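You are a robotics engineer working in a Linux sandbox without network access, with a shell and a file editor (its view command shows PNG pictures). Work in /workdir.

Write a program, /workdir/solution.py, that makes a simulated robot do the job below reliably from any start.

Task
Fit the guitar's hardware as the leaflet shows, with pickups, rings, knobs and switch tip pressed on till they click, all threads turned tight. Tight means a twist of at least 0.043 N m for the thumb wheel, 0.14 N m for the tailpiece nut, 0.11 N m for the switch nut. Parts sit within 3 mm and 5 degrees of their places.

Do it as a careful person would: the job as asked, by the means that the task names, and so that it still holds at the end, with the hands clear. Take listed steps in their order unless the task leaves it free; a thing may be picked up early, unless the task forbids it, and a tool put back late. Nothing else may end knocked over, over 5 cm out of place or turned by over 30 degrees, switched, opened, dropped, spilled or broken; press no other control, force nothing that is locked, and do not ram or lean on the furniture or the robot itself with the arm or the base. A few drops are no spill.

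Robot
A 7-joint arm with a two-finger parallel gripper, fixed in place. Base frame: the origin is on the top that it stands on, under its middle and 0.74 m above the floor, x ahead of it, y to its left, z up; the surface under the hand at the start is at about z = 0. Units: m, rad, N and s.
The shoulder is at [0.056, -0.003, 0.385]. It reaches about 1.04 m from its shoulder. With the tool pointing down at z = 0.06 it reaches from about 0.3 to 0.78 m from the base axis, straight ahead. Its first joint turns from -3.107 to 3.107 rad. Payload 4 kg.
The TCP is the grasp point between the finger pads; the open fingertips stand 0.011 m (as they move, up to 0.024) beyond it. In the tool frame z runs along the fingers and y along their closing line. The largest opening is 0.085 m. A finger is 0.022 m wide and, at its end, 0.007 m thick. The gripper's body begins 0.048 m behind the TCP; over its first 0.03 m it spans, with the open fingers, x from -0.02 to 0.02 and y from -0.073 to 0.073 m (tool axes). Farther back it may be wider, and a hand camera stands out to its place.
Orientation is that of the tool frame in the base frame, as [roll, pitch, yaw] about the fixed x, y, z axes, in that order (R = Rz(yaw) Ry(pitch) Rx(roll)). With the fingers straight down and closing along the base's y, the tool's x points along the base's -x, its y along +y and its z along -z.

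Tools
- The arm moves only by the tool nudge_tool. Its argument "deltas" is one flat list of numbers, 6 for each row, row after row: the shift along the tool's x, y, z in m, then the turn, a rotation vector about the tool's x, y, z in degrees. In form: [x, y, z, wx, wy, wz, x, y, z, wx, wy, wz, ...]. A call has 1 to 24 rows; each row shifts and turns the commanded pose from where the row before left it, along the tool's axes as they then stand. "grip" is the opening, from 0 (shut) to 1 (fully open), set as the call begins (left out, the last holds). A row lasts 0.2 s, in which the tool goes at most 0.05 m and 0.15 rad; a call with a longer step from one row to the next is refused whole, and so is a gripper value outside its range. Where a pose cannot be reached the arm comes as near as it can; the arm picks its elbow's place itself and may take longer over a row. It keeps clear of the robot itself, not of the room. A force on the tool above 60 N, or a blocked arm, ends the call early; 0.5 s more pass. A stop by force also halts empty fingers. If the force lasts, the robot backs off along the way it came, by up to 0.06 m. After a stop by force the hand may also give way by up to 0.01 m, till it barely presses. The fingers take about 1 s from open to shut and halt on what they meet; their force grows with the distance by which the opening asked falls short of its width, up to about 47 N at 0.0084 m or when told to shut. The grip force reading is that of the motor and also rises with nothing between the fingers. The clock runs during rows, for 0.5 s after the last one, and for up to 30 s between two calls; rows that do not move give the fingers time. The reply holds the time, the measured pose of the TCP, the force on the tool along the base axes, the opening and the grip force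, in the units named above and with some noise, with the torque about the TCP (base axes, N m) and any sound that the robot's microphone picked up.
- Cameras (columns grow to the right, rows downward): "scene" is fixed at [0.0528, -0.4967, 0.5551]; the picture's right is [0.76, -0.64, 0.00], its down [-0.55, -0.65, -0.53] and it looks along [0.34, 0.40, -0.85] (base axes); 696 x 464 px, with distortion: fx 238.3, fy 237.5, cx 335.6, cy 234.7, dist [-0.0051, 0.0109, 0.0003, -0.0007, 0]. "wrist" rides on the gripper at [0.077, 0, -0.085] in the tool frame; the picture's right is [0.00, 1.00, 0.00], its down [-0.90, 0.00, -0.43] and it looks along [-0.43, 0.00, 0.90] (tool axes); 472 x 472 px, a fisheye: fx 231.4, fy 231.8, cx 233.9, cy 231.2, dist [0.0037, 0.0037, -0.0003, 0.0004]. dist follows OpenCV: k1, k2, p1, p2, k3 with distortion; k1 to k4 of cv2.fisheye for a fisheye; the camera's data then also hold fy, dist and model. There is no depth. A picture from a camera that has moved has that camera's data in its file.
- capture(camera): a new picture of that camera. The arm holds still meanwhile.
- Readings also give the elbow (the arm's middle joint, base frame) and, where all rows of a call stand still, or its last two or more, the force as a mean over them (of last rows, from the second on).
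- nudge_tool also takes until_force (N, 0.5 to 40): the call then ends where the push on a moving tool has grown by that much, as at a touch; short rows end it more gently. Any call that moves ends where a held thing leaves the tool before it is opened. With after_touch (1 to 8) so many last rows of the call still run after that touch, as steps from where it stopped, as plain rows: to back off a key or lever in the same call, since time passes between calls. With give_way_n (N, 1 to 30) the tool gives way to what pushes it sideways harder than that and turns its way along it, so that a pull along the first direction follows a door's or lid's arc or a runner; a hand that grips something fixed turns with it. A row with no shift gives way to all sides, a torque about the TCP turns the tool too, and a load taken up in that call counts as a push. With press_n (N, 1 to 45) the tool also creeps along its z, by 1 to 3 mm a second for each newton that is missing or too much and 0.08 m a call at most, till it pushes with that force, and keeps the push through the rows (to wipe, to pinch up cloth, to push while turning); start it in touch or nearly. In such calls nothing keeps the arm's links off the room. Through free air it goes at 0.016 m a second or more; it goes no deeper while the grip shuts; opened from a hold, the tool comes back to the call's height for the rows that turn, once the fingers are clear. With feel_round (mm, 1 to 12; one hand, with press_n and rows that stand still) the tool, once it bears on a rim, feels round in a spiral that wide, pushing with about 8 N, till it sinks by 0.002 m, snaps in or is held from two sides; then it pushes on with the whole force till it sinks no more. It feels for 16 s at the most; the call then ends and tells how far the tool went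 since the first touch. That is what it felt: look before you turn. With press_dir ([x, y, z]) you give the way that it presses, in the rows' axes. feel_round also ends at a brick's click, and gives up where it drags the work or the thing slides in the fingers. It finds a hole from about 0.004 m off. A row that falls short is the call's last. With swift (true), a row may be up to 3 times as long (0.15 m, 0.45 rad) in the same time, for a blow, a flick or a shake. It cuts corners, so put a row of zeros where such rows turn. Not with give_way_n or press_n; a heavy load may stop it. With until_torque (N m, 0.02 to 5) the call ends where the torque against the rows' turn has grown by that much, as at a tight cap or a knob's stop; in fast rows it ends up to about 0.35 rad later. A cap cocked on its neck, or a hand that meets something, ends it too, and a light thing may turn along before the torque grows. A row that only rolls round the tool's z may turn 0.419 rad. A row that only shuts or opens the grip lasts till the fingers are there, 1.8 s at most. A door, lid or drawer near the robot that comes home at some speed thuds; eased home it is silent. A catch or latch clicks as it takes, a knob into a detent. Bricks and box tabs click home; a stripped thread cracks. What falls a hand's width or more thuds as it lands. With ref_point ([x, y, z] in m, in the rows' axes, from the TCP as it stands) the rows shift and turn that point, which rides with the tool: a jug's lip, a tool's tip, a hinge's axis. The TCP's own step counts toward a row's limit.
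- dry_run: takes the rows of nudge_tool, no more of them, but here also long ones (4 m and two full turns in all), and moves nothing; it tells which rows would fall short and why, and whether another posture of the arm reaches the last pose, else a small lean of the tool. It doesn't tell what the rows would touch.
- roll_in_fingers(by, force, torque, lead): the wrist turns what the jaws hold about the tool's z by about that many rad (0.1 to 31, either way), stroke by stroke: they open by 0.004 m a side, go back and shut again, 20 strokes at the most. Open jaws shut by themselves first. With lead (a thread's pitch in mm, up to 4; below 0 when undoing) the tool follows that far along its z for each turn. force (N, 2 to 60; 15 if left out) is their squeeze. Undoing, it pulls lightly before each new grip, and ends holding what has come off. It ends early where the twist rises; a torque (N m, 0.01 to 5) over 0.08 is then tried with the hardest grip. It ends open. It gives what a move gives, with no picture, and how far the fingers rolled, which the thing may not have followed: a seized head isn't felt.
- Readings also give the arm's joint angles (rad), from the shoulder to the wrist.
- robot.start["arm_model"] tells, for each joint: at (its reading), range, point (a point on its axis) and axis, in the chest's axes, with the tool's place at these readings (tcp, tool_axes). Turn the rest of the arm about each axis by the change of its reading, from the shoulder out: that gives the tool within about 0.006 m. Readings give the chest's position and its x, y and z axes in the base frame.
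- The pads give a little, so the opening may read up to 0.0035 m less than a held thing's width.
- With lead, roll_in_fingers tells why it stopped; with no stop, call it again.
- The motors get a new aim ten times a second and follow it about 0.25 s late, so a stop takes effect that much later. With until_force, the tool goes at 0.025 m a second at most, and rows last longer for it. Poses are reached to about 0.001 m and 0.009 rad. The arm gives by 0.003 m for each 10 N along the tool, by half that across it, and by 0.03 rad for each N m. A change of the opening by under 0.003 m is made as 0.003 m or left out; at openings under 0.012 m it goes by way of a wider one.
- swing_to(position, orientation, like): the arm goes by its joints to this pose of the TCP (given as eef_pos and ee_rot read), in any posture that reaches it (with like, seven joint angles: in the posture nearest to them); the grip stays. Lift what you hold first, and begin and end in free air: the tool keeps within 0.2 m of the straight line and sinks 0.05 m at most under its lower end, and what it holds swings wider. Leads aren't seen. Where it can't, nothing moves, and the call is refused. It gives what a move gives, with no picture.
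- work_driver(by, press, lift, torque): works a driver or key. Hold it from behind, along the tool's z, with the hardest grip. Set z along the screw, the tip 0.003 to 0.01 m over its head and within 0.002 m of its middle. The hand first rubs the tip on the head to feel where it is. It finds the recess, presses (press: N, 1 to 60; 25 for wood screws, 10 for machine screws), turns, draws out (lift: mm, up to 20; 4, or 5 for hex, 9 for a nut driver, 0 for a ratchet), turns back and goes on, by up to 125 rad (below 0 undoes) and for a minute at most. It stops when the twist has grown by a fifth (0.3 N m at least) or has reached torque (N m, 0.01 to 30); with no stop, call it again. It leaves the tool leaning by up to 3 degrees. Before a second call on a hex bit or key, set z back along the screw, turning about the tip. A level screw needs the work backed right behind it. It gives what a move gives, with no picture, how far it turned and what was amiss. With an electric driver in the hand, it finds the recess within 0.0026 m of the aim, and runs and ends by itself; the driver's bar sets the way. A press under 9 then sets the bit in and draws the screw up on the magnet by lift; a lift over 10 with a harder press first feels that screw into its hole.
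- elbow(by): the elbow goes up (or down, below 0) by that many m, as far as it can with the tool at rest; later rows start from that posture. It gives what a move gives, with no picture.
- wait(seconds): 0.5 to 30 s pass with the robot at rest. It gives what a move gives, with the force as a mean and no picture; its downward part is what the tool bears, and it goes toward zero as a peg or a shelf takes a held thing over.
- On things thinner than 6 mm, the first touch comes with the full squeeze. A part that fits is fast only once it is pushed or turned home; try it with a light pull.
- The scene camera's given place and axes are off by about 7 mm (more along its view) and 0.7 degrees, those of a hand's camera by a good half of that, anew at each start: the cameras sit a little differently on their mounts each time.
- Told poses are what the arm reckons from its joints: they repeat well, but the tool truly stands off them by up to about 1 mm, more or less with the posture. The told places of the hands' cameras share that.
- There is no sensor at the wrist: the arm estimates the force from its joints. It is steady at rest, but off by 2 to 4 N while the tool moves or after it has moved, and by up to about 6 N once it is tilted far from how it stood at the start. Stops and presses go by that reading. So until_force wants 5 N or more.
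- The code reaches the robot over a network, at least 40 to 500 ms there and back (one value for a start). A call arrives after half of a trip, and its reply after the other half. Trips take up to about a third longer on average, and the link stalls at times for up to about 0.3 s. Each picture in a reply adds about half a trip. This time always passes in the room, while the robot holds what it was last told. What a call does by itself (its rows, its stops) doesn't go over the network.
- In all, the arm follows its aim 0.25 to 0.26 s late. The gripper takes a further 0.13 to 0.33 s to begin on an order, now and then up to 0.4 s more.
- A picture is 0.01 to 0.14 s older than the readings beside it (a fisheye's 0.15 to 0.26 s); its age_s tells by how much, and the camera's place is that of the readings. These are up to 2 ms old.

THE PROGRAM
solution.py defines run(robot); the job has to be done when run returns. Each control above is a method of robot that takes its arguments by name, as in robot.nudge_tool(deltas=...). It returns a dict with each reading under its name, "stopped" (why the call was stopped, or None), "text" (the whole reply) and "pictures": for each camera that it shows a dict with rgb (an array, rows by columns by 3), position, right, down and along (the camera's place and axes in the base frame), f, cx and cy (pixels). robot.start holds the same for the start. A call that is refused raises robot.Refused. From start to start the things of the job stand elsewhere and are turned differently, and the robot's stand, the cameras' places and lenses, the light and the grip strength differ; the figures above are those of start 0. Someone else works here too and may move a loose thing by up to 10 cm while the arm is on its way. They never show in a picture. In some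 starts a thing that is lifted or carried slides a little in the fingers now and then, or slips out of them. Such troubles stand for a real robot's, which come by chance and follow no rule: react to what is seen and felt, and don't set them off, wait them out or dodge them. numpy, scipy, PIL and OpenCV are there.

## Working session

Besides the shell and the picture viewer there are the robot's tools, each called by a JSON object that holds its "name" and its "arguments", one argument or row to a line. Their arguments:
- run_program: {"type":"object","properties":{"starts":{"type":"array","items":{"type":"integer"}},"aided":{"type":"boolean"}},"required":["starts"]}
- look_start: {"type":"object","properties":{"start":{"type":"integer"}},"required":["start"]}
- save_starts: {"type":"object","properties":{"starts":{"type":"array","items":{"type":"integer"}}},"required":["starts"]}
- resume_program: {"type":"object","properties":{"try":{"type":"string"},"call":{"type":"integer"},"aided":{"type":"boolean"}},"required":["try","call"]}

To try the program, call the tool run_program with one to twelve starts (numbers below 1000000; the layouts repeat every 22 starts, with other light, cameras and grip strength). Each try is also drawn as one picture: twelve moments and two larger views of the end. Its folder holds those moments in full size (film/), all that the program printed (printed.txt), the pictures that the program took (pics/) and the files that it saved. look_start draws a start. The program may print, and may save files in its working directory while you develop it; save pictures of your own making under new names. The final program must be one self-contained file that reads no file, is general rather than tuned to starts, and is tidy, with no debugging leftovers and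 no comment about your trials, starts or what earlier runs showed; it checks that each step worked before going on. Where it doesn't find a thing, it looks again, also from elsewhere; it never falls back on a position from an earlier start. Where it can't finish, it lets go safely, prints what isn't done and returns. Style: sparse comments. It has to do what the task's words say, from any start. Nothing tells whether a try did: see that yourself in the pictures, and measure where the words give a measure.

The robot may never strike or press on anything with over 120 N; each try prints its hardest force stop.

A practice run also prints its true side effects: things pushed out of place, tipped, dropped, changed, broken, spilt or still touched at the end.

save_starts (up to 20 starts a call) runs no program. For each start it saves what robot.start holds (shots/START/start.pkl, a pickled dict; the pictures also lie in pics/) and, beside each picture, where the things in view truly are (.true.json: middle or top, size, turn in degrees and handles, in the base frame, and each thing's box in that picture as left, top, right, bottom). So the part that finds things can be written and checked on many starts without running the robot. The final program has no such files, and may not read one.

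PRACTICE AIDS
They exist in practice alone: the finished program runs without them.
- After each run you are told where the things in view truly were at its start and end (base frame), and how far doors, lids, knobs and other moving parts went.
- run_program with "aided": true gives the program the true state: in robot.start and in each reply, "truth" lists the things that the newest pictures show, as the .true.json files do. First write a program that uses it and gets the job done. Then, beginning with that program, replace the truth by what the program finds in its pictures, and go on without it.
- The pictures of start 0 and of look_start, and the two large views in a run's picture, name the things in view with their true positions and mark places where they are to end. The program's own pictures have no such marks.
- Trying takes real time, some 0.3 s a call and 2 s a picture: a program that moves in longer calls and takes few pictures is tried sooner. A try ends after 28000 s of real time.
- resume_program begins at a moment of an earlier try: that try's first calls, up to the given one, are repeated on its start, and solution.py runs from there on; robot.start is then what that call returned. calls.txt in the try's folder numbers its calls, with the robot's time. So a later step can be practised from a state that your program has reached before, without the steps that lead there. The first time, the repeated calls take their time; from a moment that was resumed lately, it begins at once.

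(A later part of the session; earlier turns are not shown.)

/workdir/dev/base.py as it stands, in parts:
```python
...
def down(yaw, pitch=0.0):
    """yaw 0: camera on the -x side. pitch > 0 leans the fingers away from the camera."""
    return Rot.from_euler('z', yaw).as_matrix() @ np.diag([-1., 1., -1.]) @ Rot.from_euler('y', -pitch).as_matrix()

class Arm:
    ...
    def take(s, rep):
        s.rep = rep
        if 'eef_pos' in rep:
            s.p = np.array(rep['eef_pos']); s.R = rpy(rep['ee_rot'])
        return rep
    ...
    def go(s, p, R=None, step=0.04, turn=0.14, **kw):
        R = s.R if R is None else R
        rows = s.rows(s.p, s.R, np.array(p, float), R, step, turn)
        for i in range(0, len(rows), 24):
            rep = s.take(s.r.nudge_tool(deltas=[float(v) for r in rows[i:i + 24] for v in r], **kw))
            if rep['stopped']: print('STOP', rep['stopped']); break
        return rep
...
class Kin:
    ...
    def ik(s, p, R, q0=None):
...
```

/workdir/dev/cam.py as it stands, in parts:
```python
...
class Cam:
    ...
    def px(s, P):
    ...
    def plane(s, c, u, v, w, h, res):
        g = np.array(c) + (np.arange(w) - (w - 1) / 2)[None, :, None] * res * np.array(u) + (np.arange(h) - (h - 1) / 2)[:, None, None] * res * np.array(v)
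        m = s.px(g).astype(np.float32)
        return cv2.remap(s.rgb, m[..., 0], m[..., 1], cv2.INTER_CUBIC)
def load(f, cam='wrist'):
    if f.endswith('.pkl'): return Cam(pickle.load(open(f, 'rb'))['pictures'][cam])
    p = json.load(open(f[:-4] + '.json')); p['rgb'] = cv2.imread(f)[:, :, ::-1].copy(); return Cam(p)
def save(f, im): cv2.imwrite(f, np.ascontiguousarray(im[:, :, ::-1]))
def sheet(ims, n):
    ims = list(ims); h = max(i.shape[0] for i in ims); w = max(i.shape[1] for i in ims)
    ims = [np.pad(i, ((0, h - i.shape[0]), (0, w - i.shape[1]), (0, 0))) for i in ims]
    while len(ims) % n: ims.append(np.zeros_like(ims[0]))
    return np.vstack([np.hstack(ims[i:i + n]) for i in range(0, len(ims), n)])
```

View /workdir/tmp/a.png

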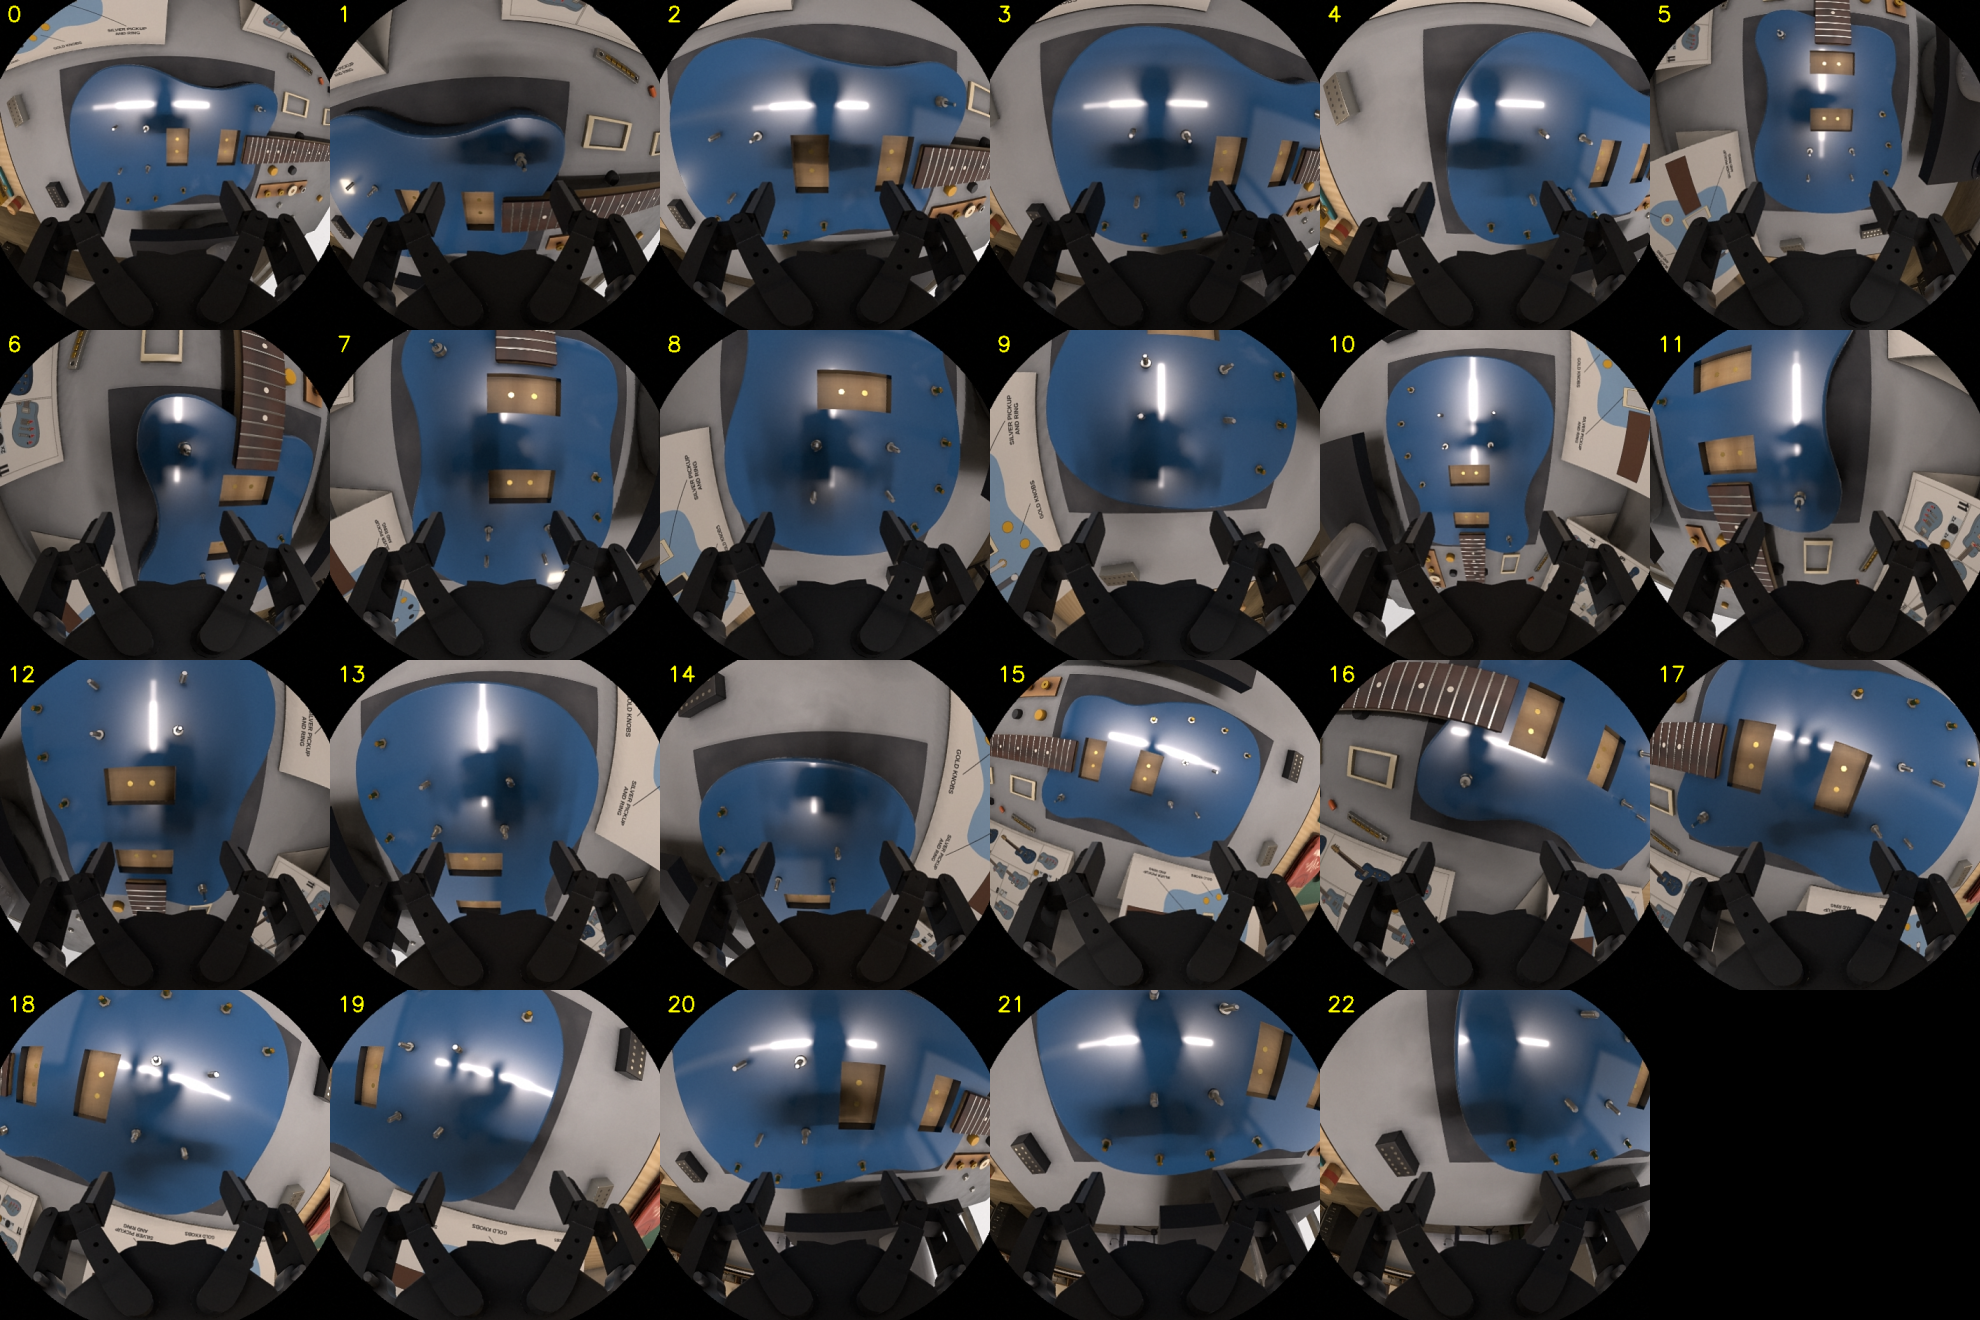

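View /workdir/tmp/b.png

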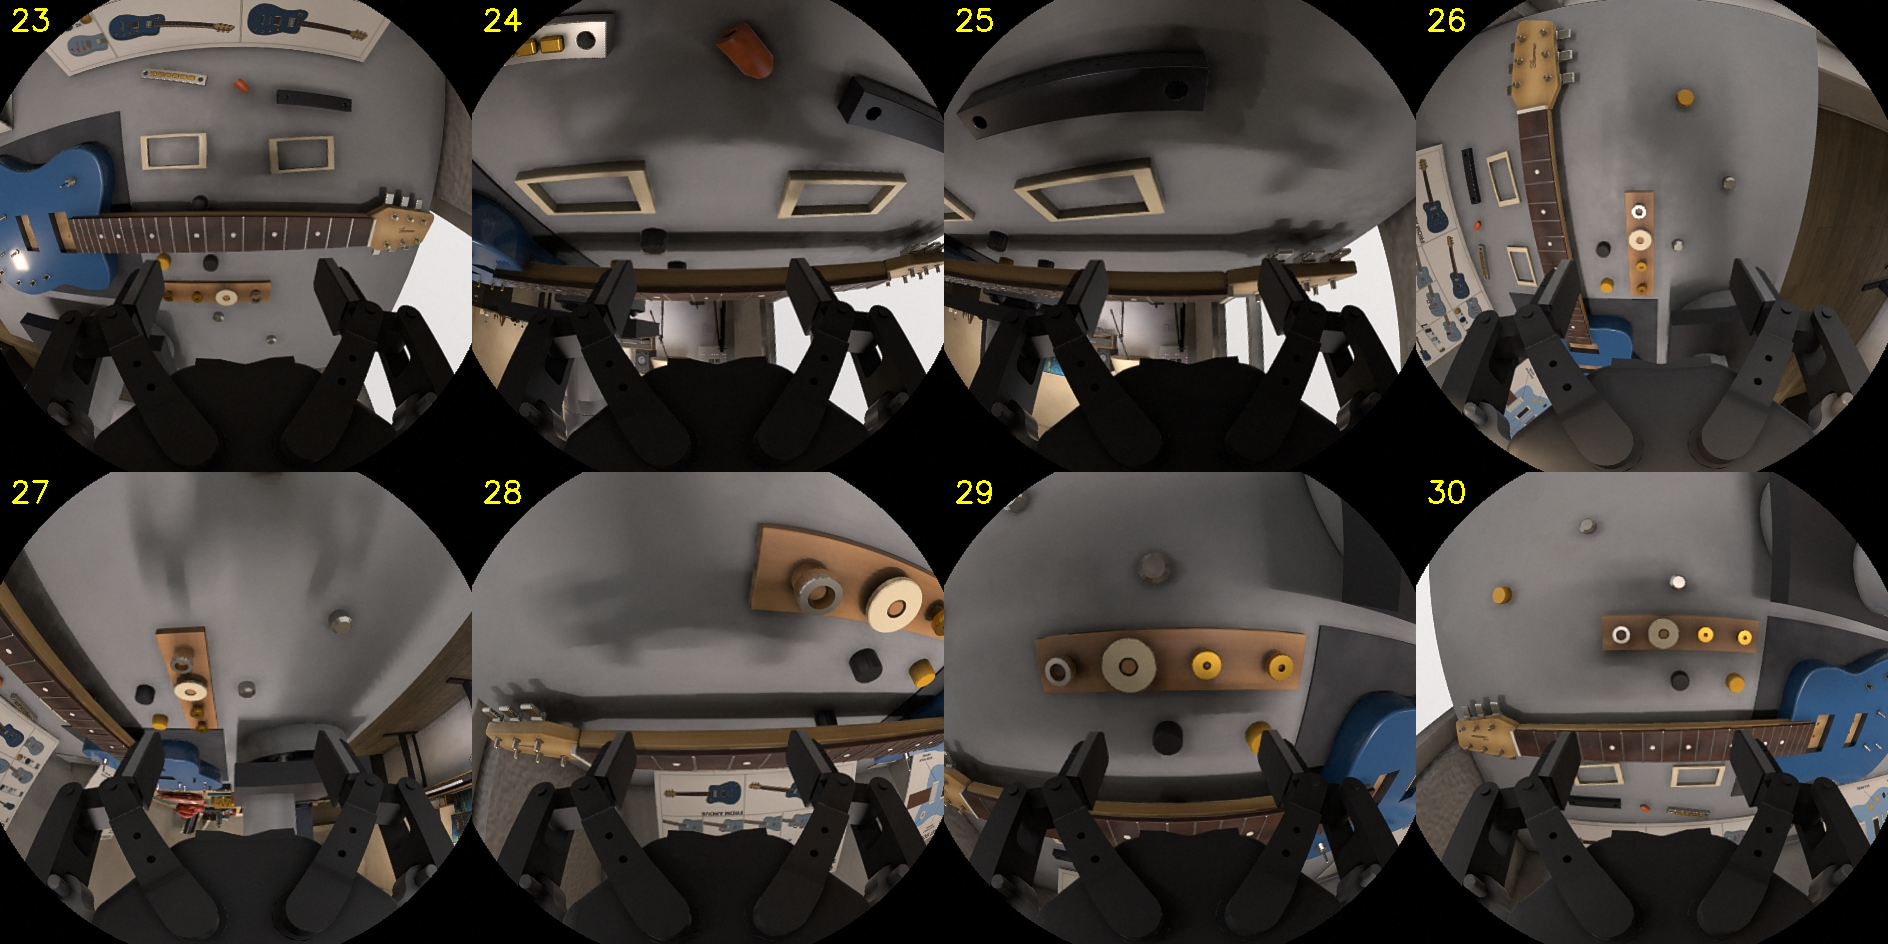

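```bash
cd /workdir/dev && python3 - <<'E'
from cam import *
import glob
fs=sorted(glob.glob('../runs/005_start1/g*.pkl'))
cs=[load(f) for f in fs]
out=[]
for z in [0.03,0.048]:
    st=np.array([c.plane([0.32,0.13,z],[0,1,0],[1,0,0],900,750,0.0005) for c in [cs[i] for i in (0,5,10,15,7,12,17,18,3)]])
    out.append(np.median(st,0).astype(np.uint8))
save('../tmp/a.png',sheet(out,2))
E
```

```text
(no output)
```

View /workdir/tmp/a.png

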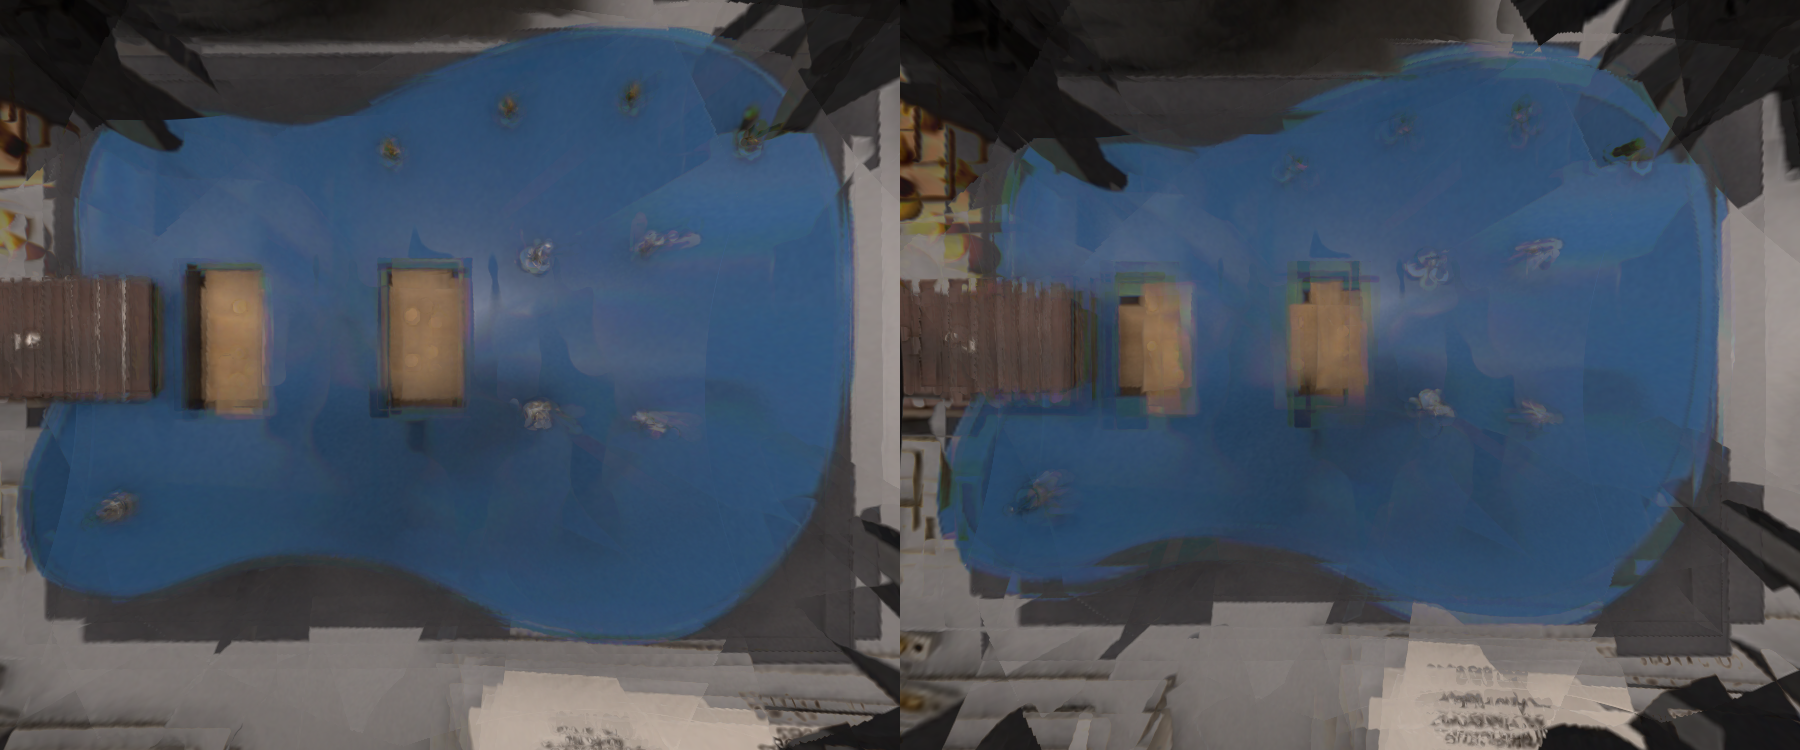

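```bash
cd /workdir/dev && cat > ba.py <<'E'
from cam import *
import glob, copy
from scipy.optimize import least_squares
from scipy.ndimage import map_coordinates
from scipy.spatial.transform import Rotation as Rot
def fix(c, h):
    d = copy.copy(c); d.o = c.o + c.A.T @ h[:3]; d.A = Rot.from_rotvec(h[3:6]).as_matrix() @ c.A; return d
def rim(g):
    x, y, yaw, z, w, l, sp = g
    P = []; N = []
    for cy in (0, sp):
        for s in (-1, 1):
            for t in np.linspace(-.8, .8, 11): P.append([t * l / 2, cy + s * w / 2, 0]); N.append([0, s, 0])
            for t in np.linspace(-.7, .7, 6): P.append([s * l / 2, cy + t * w / 2, 0]); N.append([s, 0, 0])
    R = Rot.from_euler('z', yaw).as_matrix()
    return np.array(P) @ R.T + [x, y, z], np.array(N) @ R.T
def measure(c, P, N, span):
    f = c.rgb.astype(np.float32); b = f[..., 2] - f[..., 0]
    u = c.px(P); T = np.cross(N, [0, 0, 1.]); t = c.px(P + 1e-3 * T) - u; t /= np.linalg.norm(t, axis=1, keepdims=True)
    n = np.c_[t[:, 1], -t[:, 0]]; n *= np.sign(((c.px(P + 1e-3 * N) - u) * n).sum(1))[:, None]
    s = np.arange(-span - 3, span + 3.01, .25)
    q = u[:, None] + s[None, :, None] * n[:, None]
    v = map_coordinates(b, [q[..., 1], q[..., 0]], order=1)
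    out = []
    for i in range(len(P)):
        if not (10 < u[i, 0] < 460 and 10 < u[i, 1] < 250): continue
        hi = np.median(v[i, -8:])
        if hi < 25: continue
        k = len(s) - 1
        while k > 0 and v[i, k] > hi * .3: k -= 1
        if k < 10 or k > len(s) - 10: continue
        lo = v[i, k - 10]; hi = v[i, min(k + 12, len(s) - 1)]; m = (lo + hi) / 2
        k = min(k + 12, len(s) - 2)
        while k > 0 and v[i, k] > m: k -= 1
        e = s[k] + .25 * (m - v[i, k]) / (v[i, k + 1] - v[i, k] + 1e-9)
        out.append((i, u[i] + e * n[i], n[i]))
    return out
def solve(cs, g, h=np.zeros(6)):
    x = np.r_[h, g]
    for span in (14, 8, 4, 3, 3):
        P, N = rim(x[6:]); obs = [measure(fix(c, x), P, N, span) for c in cs]
        obs = [(np.array([o[0] for o in ob], int), np.array([o[1] for o in ob]).reshape(-1, 2), np.array([o[2] for o in ob]).reshape(-1, 2)) for ob in obs]
        def res(x, split=False):
            P, _ = rim(x[6:])
            r = [((fix(c, x).px(P[i]) - u) * n).sum(1) for c, (i, u, n) in zip(cs, obs)]
            return r if split else np.concatenate(r)
        x = least_squares(res, x, loss='soft_l1', f_scale=.3, x_scale=1e-3).x
        r = res(x); print(span, len(r), np.median(abs(r)).round(3), (x * 1000).round(2))
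    print([np.round(np.median(abs(q)), 2) if len(q) else None for q in res(x, True)])
    return x
if __name__ == '__main__':
    cs = [load(f) for f in sorted(glob.glob('../runs/005_start1/g*.pkl'))][:23]
    x = solve(cs, [.302, .018, 0, .036, .041, .074, .1]); np.save('h1.npy', x)
    out = []
    for z in [x[9], x[9] + .018]:
        st = np.array([fix(c, x).plane([x[6], x[7] + .11, z], [0, 1, 0], [1, 0, 0], 901, 751, 0.0005) for c in [cs[i] for i in (0, 5, 10, 15, 7, 12, 17, 18, 3)]])
        out.append(np.median(st, 0).astype(np.uint8))
    save('../tmp/a.png', sheet(out, 2))
E
python3 ba.py
```

```text
14 720 0.34 [ -3.69   4.77  -3.26   7.98  -5.91  -8.41 302.77  21.84   1.15  43.25
  39.55  71.49  95.82]
8 739 0.323 [ -3.8    4.74  -3.23   8.16  -6.23  -8.55 302.72  21.8    0.39  43.24
  39.55  71.44  95.82]
4 776 0.313 [-3.7400e+00  4.7500e+00 -3.3000e+00  8.1700e+00 -5.9400e+00 -8.4700e+00
  3.0271e+02  2.1830e+01  2.4000e-01  4.3280e+01  3.9520e+01  7.1440e+01
  9.5780e+01]
3 807 0.32 [-3.6500e+00  4.8300e+00 -3.3300e+00  7.8600e+00 -5.5600e+00 -8.2200e+00
  3.0272e+02  2.1850e+01  2.5000e-01  4.3300e+01  3.9500e+01  7.1440e+01
  9.5760e+01]
3 806 0.317 [-3.6500e+00  4.8200e+00 -3.3100e+00  7.8600e+00 -5.5600e+00 -8.2400e+00
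  3.0272e+02  2.1850e+01  2.4000e-01  4.3280e+01  3.9510e+01  7.1450e+01
  9.5760e+01]
[np.float64(0.36), None, np.float64(0.23), np.float64(0.34), np.float64(0.21), np.float64(0.36), np.float64(0.1), np.float64(0.27), np.float64(0.55), np.float64(0.34), np.float64(0.18), np.float64(0.83), np.float64(0.25), None, None, np.float64(0.28), np.float64(0.3), np.float64(0.28), np.float64(0.41), np.float64(0.3), np.float64(0.22), np.float64(0.77), np.float64(0.18)]
```

View /workdir/tmp/a.png

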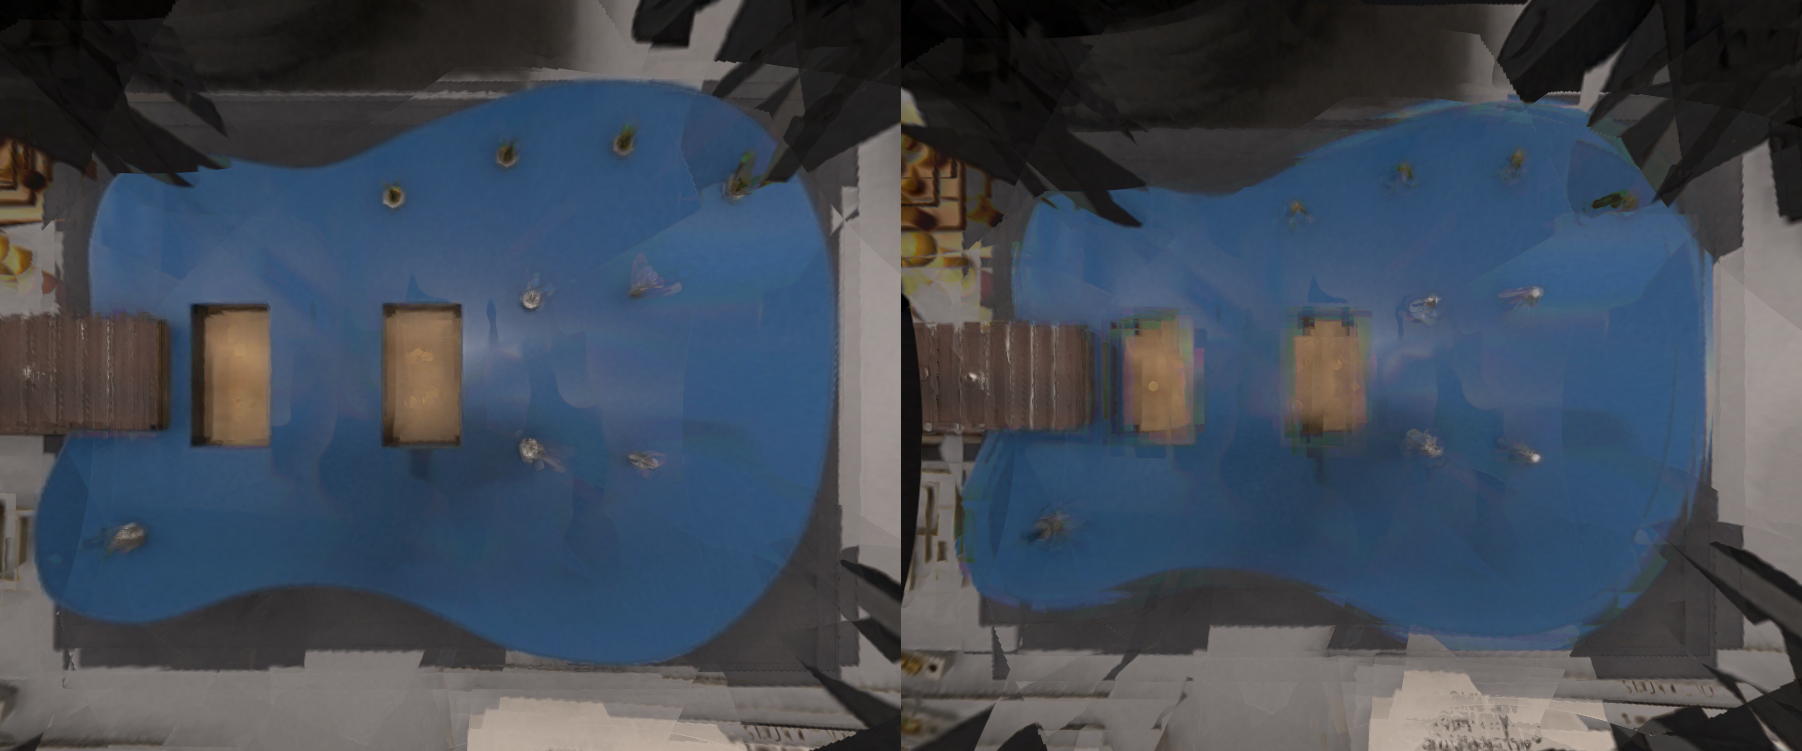

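```bash
cd /workdir/dev && cat > posts.py <<'E'
from ba import *
np.set_printoptions(suppress=True, linewidth=150)
x=np.load('h1.npy'); fs=sorted(glob.glob('../runs/005_start1/g*.pkl'))
cs=[fix(load(f),x) for f in fs][:23]
for f in fs[:6]:
    r=pickle.load(open(f,'rb')); R=Rot.from_euler('xyz',r['arm']['ee_rot']).as_matrix(); c=load(f)
    print((R.T@(c.o-r['arm']['eef_pos'])*1000).round(1), (c.A@R)[2].round(4), r['pictures']['wrist']['age_s'])
pp={'b0':(531,298),'b1':(531,451),'t0':(636,292),'t1':(636,458),'k0':(393,196),'k1':(507,155),'k2':(623,144),'k3':(735,190),'sw':(132,537)}
# local per-view shift so the rims fit
def local(c):
    P,N=rim(x[6:]); ob=measure(c,P,N,3)
    if len(ob)<25: return c
    i=np.array([o[0] for o in ob]);u=np.array([o[1] for o in ob]);n=np.array([o[2] for o in ob])
    h=least_squares(lambda h:np.r_[((fix(c,h).px(P[i])-u)*n).sum(1),h[:3]/.0005,h[3:]/.002],np.zeros(6),loss='soft_l1',f_scale=.3,x_scale=1e-3).x
    print((h*1000).round(2)); return fix(c,h)
cs=[local(c) for c in cs]
rows=[]
for k,(u,v) in pp.items():
    p=np.array([x[6]+(v-375)*.0005,x[7]+.11+(u-450)*.0005,x[9]])
    for it in range(4):
        A=[];b=[];ims=[]
        for c in cs:
            q=c.px(p+[0,0,.01]); d=p-c.o; dist=np.linalg.norm(d)
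            if not(25<q[0]<445 and 25<q[1]<(330 if 170<q[0]<300 else 245)) or dist>.23 or np.hypot(*(q-233))>250: continue
            n=np.array([-d[1],d[0],0]); n/=np.linalg.norm(n); w=np.cross(n,d/dist); w*=np.sign(w[2])
            im=c.plane(p+[0,0,.01],n,w,81,int(81+80*w[2]),.00025).astype(float); bl=im[...,2]-im[...,0]
            bg=np.median(np.r_[bl[:,:5],bl[:,-5:]])
            if bg<30 or np.r_[bl[:,:3],bl[:,-3:]].min()<bg*.45: continue
            m=np.clip((1-bl/bg-.3)/.4,0,1); off=(m.sum(0)@(np.arange(81)-40))/m.sum()*.00025
            A.append(n[:2]/dist);b.append(off/dist)
            ims.append((-w[2]/dist**2,c.plane(p+[0,0,.015],n,[0,0,-1],120,200,.0002)))
        A=np.array(A);b=np.array(b);dl=np.linalg.lstsq(A,b,rcond=None)[0];p[:2]+=dl
    print(k,((p-[x[6],x[7],0])*1000).round(2),len(b),((A@dl-b)*.17*1000).std().round(2))
    ims.sort(key=lambda t:t[0]); rows+= [i[1] for i in ims[:3]]
im=sheet(rows,15)
for r in range(2):
  for z in range(0,35,5): cv2.line(im,(0,r*200+175-z*5),(12,r*200+175-z*5),(255,255,0),1)
save('../tmp/a.png',im)
E
python3 posts.py
```

```text
[ 77.3  -0.3 -84.5] [-0.4304 -0.0004  0.9026] 0.223
[ 76.6  -0.4 -84.5] [-0.4297  0.0018  0.903 ] 0.215
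[ 77.7  -0.  -84.3] [-0.4322 -0.0018  0.9017] 0.22
[ 77.6  -0.2 -85.9] [-0.429  -0.0034  0.9034] 0.245
[ 77.2  -0.1 -85.1] [-0.4289 -0.0029  0.9033] 0.24
[ 76.9  -0.3 -84.6] [-0.431  -0.0002  0.9024] 0.22
[ 0.39  0.07  0.13  0.41 -0.71 -0.1 ]
[ 0.25  0.06  0.32  0.15 -0.07 -0.38]
[ 0.16 -0.    0.69 -0.03  0.52  0.11]
[ 0.11  0.03 -0.08  0.04 -0.46 -0.03]
[ 0.22  0.02 -0.08 -0.1  -1.24 -0.25]
[ 0.06  0.02  0.03  0.03 -0.04  0.08]
[ 0.03  0.14  0.22  0.13  0.09 -0.19]
[ 0.05 -0.12 -0.02 -0.17  0.39 -6.72]
[-0.22 -0.17  0.11 -0.25  0.25  0.07]
[ 0.31 -0.01 -0.44 -0.32 -0.39 -0.24]
[ 0.03 -0.21  0.07 -0.6   1.05 -0.04]
[-0.18  0.01  0.13  0.01  0.46  0.29]
[ 0.14  0.73 -0.09 -0.06  0.8   0.36]
[-0.04  0.15 -0.13  0.03  0.56  0.53]
[ 0.24 -0.2   0.09 -0.19 -0.03  0.11]
[-0.32  0.05  0.4   0.27  0.92  0.13]
b0 [-37.07 149.65  43.28] 8 0.16
b1 [ 36.74 149.39  43.28] 6 0.4
t0 [-41.27 202.17  43.28] 8 0.48
t1 [ 40.45 201.53  43.28] 6 0.26
k0 [-89.23  82.26  43.28] 1 0.0
k1 [-109.52  139.02   43.28] 1 0.0Traceback (most recent call last):
  File "/workdir/dev/posts.py", line 32, in <module>
    A=np.array(A);b=np.array(b);dl=np.linalg.lstsq(A,b,rcond=None)[0];p[:2]+=dl
                                   ~~~~~~~~~~~~~~~^^^^^^^^^^^^^^^^
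    _assert_2d(a, b)
    ~~~~~~~~~~^^^^^^
    raise LinAlgError('%d-dimensional array given. Array must be '
            'two-dimensional' % a.ndim)
numpy.linalg.LinAlgError: 1-dimensional array given. Array must be two-dimensional
```

View /workdir/tmp/a.png

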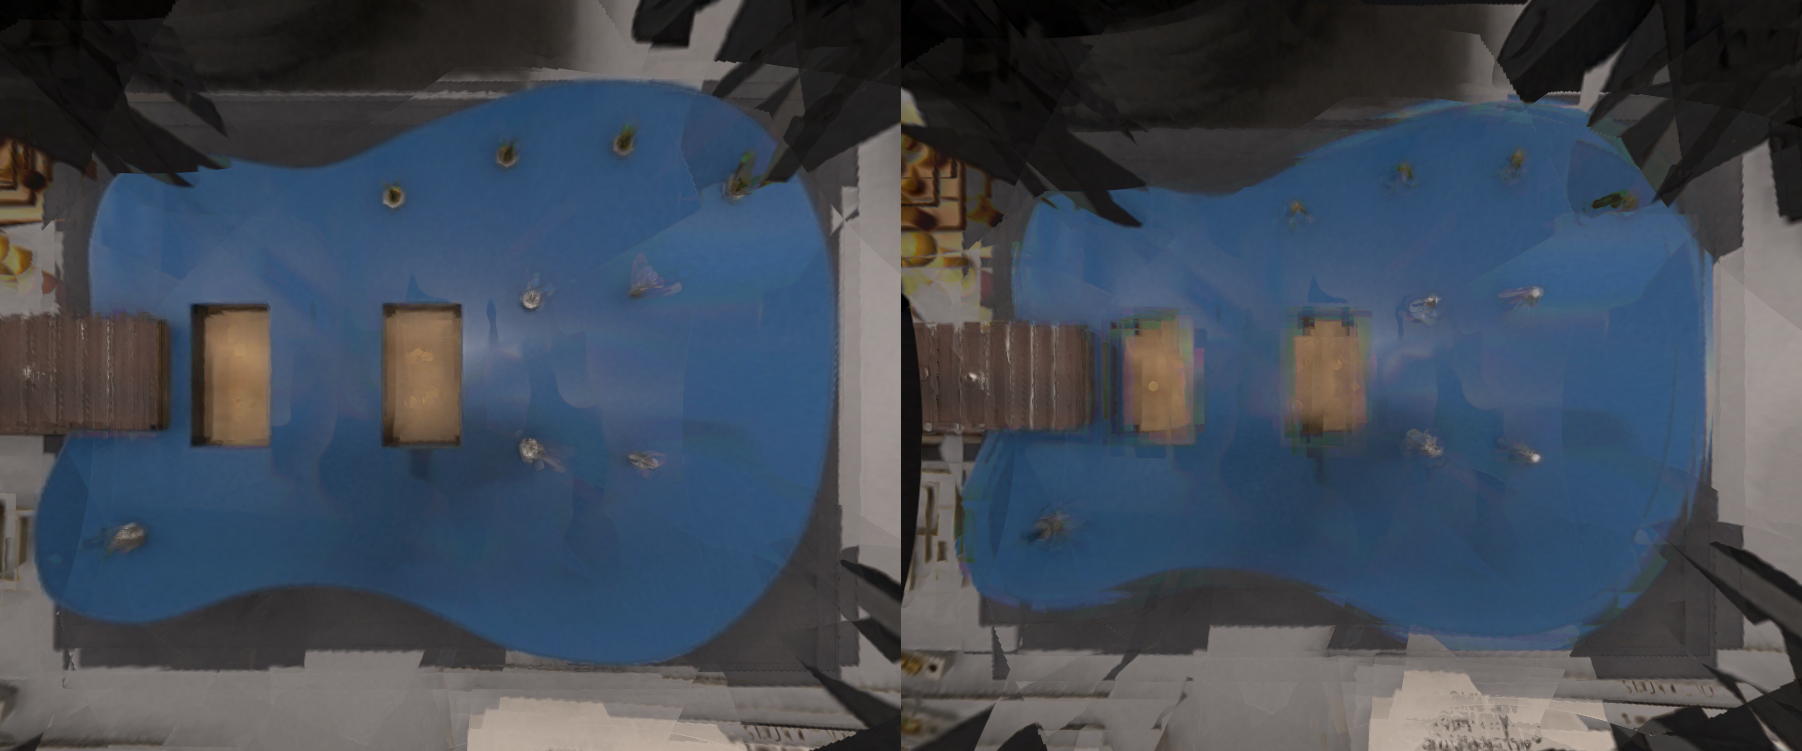

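```bash
cd /workdir && cat dev/base.py > solution.py; cat >> solution.py <<'E'

def run(robot):
    a = Arm(robot); k = Kin(robot.start); n = [0]
    def swing(p, R):
        q, e = k.ik(np.array(p), R)
        rep = a.take(robot.swing_to(position=list(map(float, p)), orientation=list(map(float, Rot.from_matrix(R).as_euler('xyz'))), like=list(map(float, q))))
    def err(p, R): return np.r_[(a.p - p) * 1000, Rot.from_matrix(a.R @ R.T).as_rotvec() * 1000].round(1).tolist()
    def shot():
        a.take(robot.wait(seconds=1.0))
        rep = a.r.capture(camera='wrist'); rep['arm'] = a.rep
        pickle.dump(rep, open('g%02d.pkl' % n[0], 'wb')); n[0] += 1
    pi = math.pi
    swing([0.36, 0.1, 0.22], down(pi))
    for p, R in [([0.40, 0.0, 0.2], down(pi)), ([0.36, 0.15, 0.15], down(pi - .5))]:
        p = np.array(p); a.go(p, R); print('go', err(p, R))
        for i in range(3): a.take(robot.wait(seconds=0.5)); print(' wait', err(p, R))
        for i in range(2): a.take(robot.nudge_tool(deltas=[0] * 6)); print(' zero', err(p, R))
        for i in range(3): a.go(p, R); print(' again', err(p, R))
        for i in range(5): a.take(robot.nudge_tool(deltas=[0, 0, 0.0002, 0, 0, 0])); print(' z+.2', err(p, R))
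    O = np.array([.30272, .02185, 0])
    T = {'b': (0, 150), 't': (0, 202), 'k01': (-100, 110), 'k23': (-105, 225), 'sw': (80, -48), 'c0': (0, 0), 'c1': (0, 96)}
    for yaw in [pi, pi / 2 + .2, -pi / 2 - .2]:
        c = np.array([math.cos(yaw), math.sin(yaw), 0])
        a.go([a.p[0], a.p[1], 0.2]); swing([0.36, 0.1, 0.2], down(yaw))
        for name, t in T.items():
            for pitch, back in ((0.55, 0.035), (0.0, 0.06)):
                if pitch and name[0] == 'c': continue
                p = O + [t[0] / 1000, t[1] / 1000, 0.098] + c * back
                R = down(yaw, pitch)
                q, e = k.ik(p, R)
                if e > 1e-3 or q[3] > 2.48 or p[0] < 0.19: print('skip', name, yaw, pitch); continue
                a.go(p, R); shot()
E
```

```text
(no output)
```

{"name": "run_program", "arguments": {
  "starts": [1]
}}

```text
start 1: the program ran to its end; ended at 136 s after 92 calls; force stops 0; side effects: none; picture: runs/006_start1/film.png
truly, at the start (base frame, m): guitar bridge middle [0.505, -0.174, 0.006], turned -14.0 degrees; guitar tailpiece middle [0.472, -0.357, 0.006], turned -1.0 degrees; switch plate middle [0.168, -0.235, 0.018], turned 90.0 degrees; guitar pickup middle [0.164, 0.43, 0.013], turned -82.0 degrees; pickup ring middle [0.403, -0.17, 0.004], turned -2.0 degrees; guitar pickup middle [0.4, 0.493, 0.013], turned 107.0 degrees; pickup ring middle [0.398, -0.342, 0.004], turned 6.0 degrees; thumb wheel middle [0.168, -0.135, 0.019], turned -90.0 degrees; tailpiece nut middle [0.106, -0.218, 0.007], turned -175.0 degrees; thumb wheel middle [0.168, -0.186, 0.019], turned -87.0 degrees; tailpiece nut middle [0.03, -0.324, 0.007], turned -10.0 degrees; volume knob middle [0.233, -0.135, 0.008], turned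 -90.0 degrees; volume knob middle [0.103, -0.448, 0.008], turned -146.0 degrees; tone knob middle [0.327, -0.202, 0.008], turned -92.0 degrees; tone knob middle [0.231, -0.212, 0.008], turned -82.0 degrees; switch nut middle [0.168, -0.284, 0.02], turned -102.0 degrees
truly, at the end (base frame, m): guitar bridge middle [0.505, -0.174, 0.006], turned -14.0 degrees; guitar tailpiece middle [0.472, -0.357, 0.006], turned -1.0 degrees; switch plate middle [0.168, -0.235, 0.018], turned 90.0 degrees; guitar pickup middle [0.164, 0.43, 0.013], turned -82.0 degrees; pickup ring middle [0.403, -0.17, 0.004], turned -2.0 degrees; guitar pickup middle [0.4, 0.493, 0.013], turned 107.0 degrees; pickup ring middle [0.398, -0.342, 0.004], turned 6.0 degrees; thumb wheel middle [0.168, -0.135, 0.019], turned -90.0 degrees; tailpiece nut middle [0.106, -0.218, 0.007], turned -175.0 degrees; thumb wheel middle [0.168, -0.186, 0.019], turned -87.0 degrees; tailpiece nut middle [0.03, -0.324, 0.007], turned -10.0 degrees; volume knob middle [0.233, -0.135, 0.008], turned -90.0 degrees; volume knob middle [0.103, -0.448, 0.008], turned -146.0 degrees; tone knob middle [0.327, -0.202, 0.008], turned -92.0 degrees; tone knob middle [0.231, -0.212, 0.008], turned -82.0 degrees; switch nut middle [0.168, -0.284, 0.02], turned -102.0 degrees
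go [-0.2, -1.1, 0.0, 2.6, -0.0, -2.0]
 wait [-0.5, -0.5, 0.1, 0.6, -2.0, -2.0]
 wait [-0.5, -0.5, 0.1, 0.6, -2.0, -2.0]
 wait [-0.5, -0.5, 0.1, 0.6, -2.0, -2.0]
 zero [-0.5, -0.5, 0.1, 0.6, -2.0, -2.0]
 zero [-0.5, -0.5, 0.1, 0.6, -2.0, -2.0]
 again [0.3, 0.2, 0.3, -3.6, 7.0, -2.0]
 again [0.1, -0.3, 0.2, 6.6, 2.0, -4.0]
 again [-0.1, 0.3, -1.1, 0.4, -0.0, -2.0]
 z+.2 [0.1, 0.1, -1.0, 0.4, -2.0, -2.0]
 z+.2 [0.1, 0.1, -1.0, 0.4, -2.0, -2.0]
 z+.2 [0.1, 0.1, -1.0, 0.4, -2.0, -2.0]
 z+.2 [0.1, 0.1, -1.0, 0.4, -2.0, -2.0]
 z+.2 [0.1, 0.2, -2.0, 0.4, -0.0, -2.0]
go [-1.3, -0.3, -0.8, -7.3, -1.7, 1.0]
 wait [-1.0, -0.5, 0.0, -3.3, -2.8, 4.0]
 wait [-1.1, -0.5, -0.1, -3.3, -2.8, 4.0]
 wait [-1.1, -0.5, -0.1, -3.3, -2.8, 4.0]
 zero [-1.0, -0.5, 0.0, -3.3, -2.8, 4.0]
 zero [-1.0, -0.5, 0.0, -3.3, -2.8, 4.0]
 again [0.1, -0.1, 0.0, -3.3, -2.8, 4.0]
 again [0.2, 0.3, -0.1, 4.1, 0.0, -4.0]
 again [0.2, 0.2, -0.1, 4.1, 0.0, -4.0]
 z+.2 [0.2, 0.2, -0.1, 4.1, 0.0, -4.0]
 z+.2 [0.2, 0.2, -0.1, 4.1, 0.0, -4.0]
 z+.2 [0.2, 0.2, -0.1, 4.1, 0.0, -4.0]
 z+.2 [0.2, 0.2, -0.1, 4.1, 0.0, -4.0]
 z+.2 [-0.1, 0.1, -1.3, 4.1, 0.0, -4.0]
skip b 3.141592653589793 0.0
skip k01 3.141592653589793 0.55
skip k01 3.141592653589793 0.0
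skip k23 3.141592653589793 0.55
skip k23 3.141592653589793 0.0
skip c0 3.141592653589793 0.0
skip c1 3.141592653589793 0.0
skip k01 1.7707963267948965 0.55
skip k01 1.7707963267948965 0.0
skip k23 1.7707963267948965 0.55
skip k23 1.7707963267948965 0.0
skip c0 1.7707963267948965 0.0
skip b -1.7707963267948965 0.0
skip k01 -1.7707963267948965 0.0
skip k23 -1.7707963267948965 0.0
skip c0 -1.7707963267948965 0.0
skip c1 -1.7707963267948965 0.0
```

```bash
cd /workdir/dev && cat > posts.py <<'E'
from ba import *
np.set_printoptions(suppress=True, linewidth=150)
x0=np.load('h1.npy'); fs=sorted(glob.glob('../runs/006_start1/g*.pkl'))
raw=[load(f) for f in fs]; x=solve(raw,x0[6:],x0[:6])
cs=[fix(c,x) for c in raw]+[fix(load(f),x) for f in sorted(glob.glob('../runs/005_start1/g*.pkl'))[:23]]
pp={'b0':(-37,149.5),'b1':(37,149.5),'t0':(-41,202),'t1':(41,202),'k0':(-89.5,81.5),'k1':(-110,138.5),'k2':(-115.5,196.5),'k3':(-92.5,252.5),'sw':(81,-49)}
rows=[]
for k,(u,v) in pp.items():
    p=np.array([x[6]+u/1000,x[7]+v/1000,x[9]])
    for it in range(4):
        A=[];b=[];ims=[]
        for c in cs:
            q=c.px(p+[0,0,.01]); d=p-c.o; dist=np.linalg.norm(d)
            if not(25<q[0]<445 and 25<q[1]<(330 if 170<q[0]<300 else 245)) or dist>.28 or np.hypot(*(q-233))>250: continue
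            n=np.array([-d[1],d[0],0]); n/=np.linalg.norm(n); w=np.cross(n,d/dist); w*=np.sign(w[2])
            im=c.plane(p+[0,0,.01],n,w,81,int(81+80*w[2]),.00025).astype(float); bl=im[...,2]-im[...,0]
            ims.append((-w[2]**2/dist**2,c.plane(p+[0,0,.015],n,[0,0,-1],120,200,.0002)))
            bg=np.median(np.r_[bl[:,:5],bl[:,-5:]])
            if bg<20 or np.median(np.r_[bl[:,:3],bl[:,-3:]])<bg*.45: continue
            m=np.clip((1-bl/bg-.3)/.4,0,1); m=m[(m[:,0]<.1)&(m[:,-1]<.1)]
            if m.sum()<50: continue
            off=(m.sum(0)@(np.arange(81)-40))/m.sum()*.00025
            A.append(n[:2]/dist);b.append(off/dist)
        A=np.array(A);b=np.array(b);dl=least_squares(lambda d:A@d-b,[0,0],loss='soft_l1',f_scale=.001).x;p[:2]+=dl
    print(k,((p-[x[6],x[7],0])*1000).round(2),len(b),np.median(abs(A@dl-b)*.17*1000).round(2))
    ims.sort(key=lambda t:t[0]); rows+= [i[1] for i in ims[:3]]
im=sheet(rows,15)
for r in range(2):
  for z in range(0,35,5):
    for c in range(0,1800,120): cv2.line(im,(c,r*200+175-z*5),(c+8,r*200+175-z*5),(255,255,0),1)
save('../tmp/a.png',im)
from base import *
k=Kin(pickle.load(open('../shots/1/start.pkl','rb')))
for z in (.02,.065,.1,.15,.2,.25):
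  for r in np.arange(.1,.3,.002):
    q,e=k.ik(np.array([.06+r,0,z]),down(math.pi))
    if e<2e-4: print(z,r);break
print(k.pt,k.tcp)
E
python3 posts.py 2>&1 | tail -30
```

```text
14 514 0.188 [ -3.23   4.94  -2.8    7.31  -5.1   -6.86 302.84  21.75   2.78  43.18  39.45  71.36  95.82]
8 552 0.199 [ -3.26   4.99  -2.79   7.05  -5.27  -6.81 302.84  21.71   2.77  43.16  39.48  71.36  95.85]
4 548 0.186 [ -3.22   5.03  -2.82   6.92  -5.06  -6.65 302.84  21.72   2.81  43.22  39.5   71.38  95.85]
3 547 0.181 [ -3.21   5.05  -2.83   6.85  -4.98  -6.64 302.85  21.72   2.87  43.23  39.51  71.38  95.85]
3 547 0.182 [ -3.21   5.05  -2.83   6.85  -4.98  -6.64 302.85  21.72   2.87  43.23  39.51  71.38  95.85]
[np.float64(0.15), np.float64(0.29), np.float64(0.22), np.float64(0.16), np.float64(0.21), np.float64(0.14), np.float64(0.05), None, np.float64(0.36), np.float64(0.13), np.float64(0.2), np.float64(0.16), np.float64(0.23), np.float64(0.11), None, np.float64(0.18), np.float64(0.11), np.float64(0.16), np.float64(0.21)]
b0 [-37.29 149.63  43.23] 24 0.17
b1 [ 36.55 149.81  43.23] 27 0.15
t0 [-41.4  201.66  43.23] 24 0.15
t1 [ 40.54 201.68  43.23] 18 0.26
k0 [-88.28  81.57  43.23] 14 0.14
k1 [-107.81  137.54   43.23] 15 0.23
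k2 [-114.17  195.53   43.23] 15 0.17
k3 [-92.49 251.44  43.23] 14 0.16
sw [ 79.99 -47.97  43.23] 12 0.19
0.02 0.23200000000000012
0.065 0.24400000000000013
0.1 0.24200000000000013
0.15 0.22400000000000012
0.2 0.2000000000000001
0.25 0.16000000000000006
[[ 0.06        0.000024    0.2565    ]
 [ 0.05890212 -0.00527644  0.3848    ]
 [ 0.15101232 -0.0307396   0.5724    ]
 [ 0.24111804 -0.04500356  0.762     ]
 [ 0.38156456  0.08875264  0.6853    ]
 [ 0.45443836  0.1542818   0.6452    ]
 [ 0.45443832  0.1543818   0.4778    ]] [0.45453828 0.15448184 0.3357    ]
```

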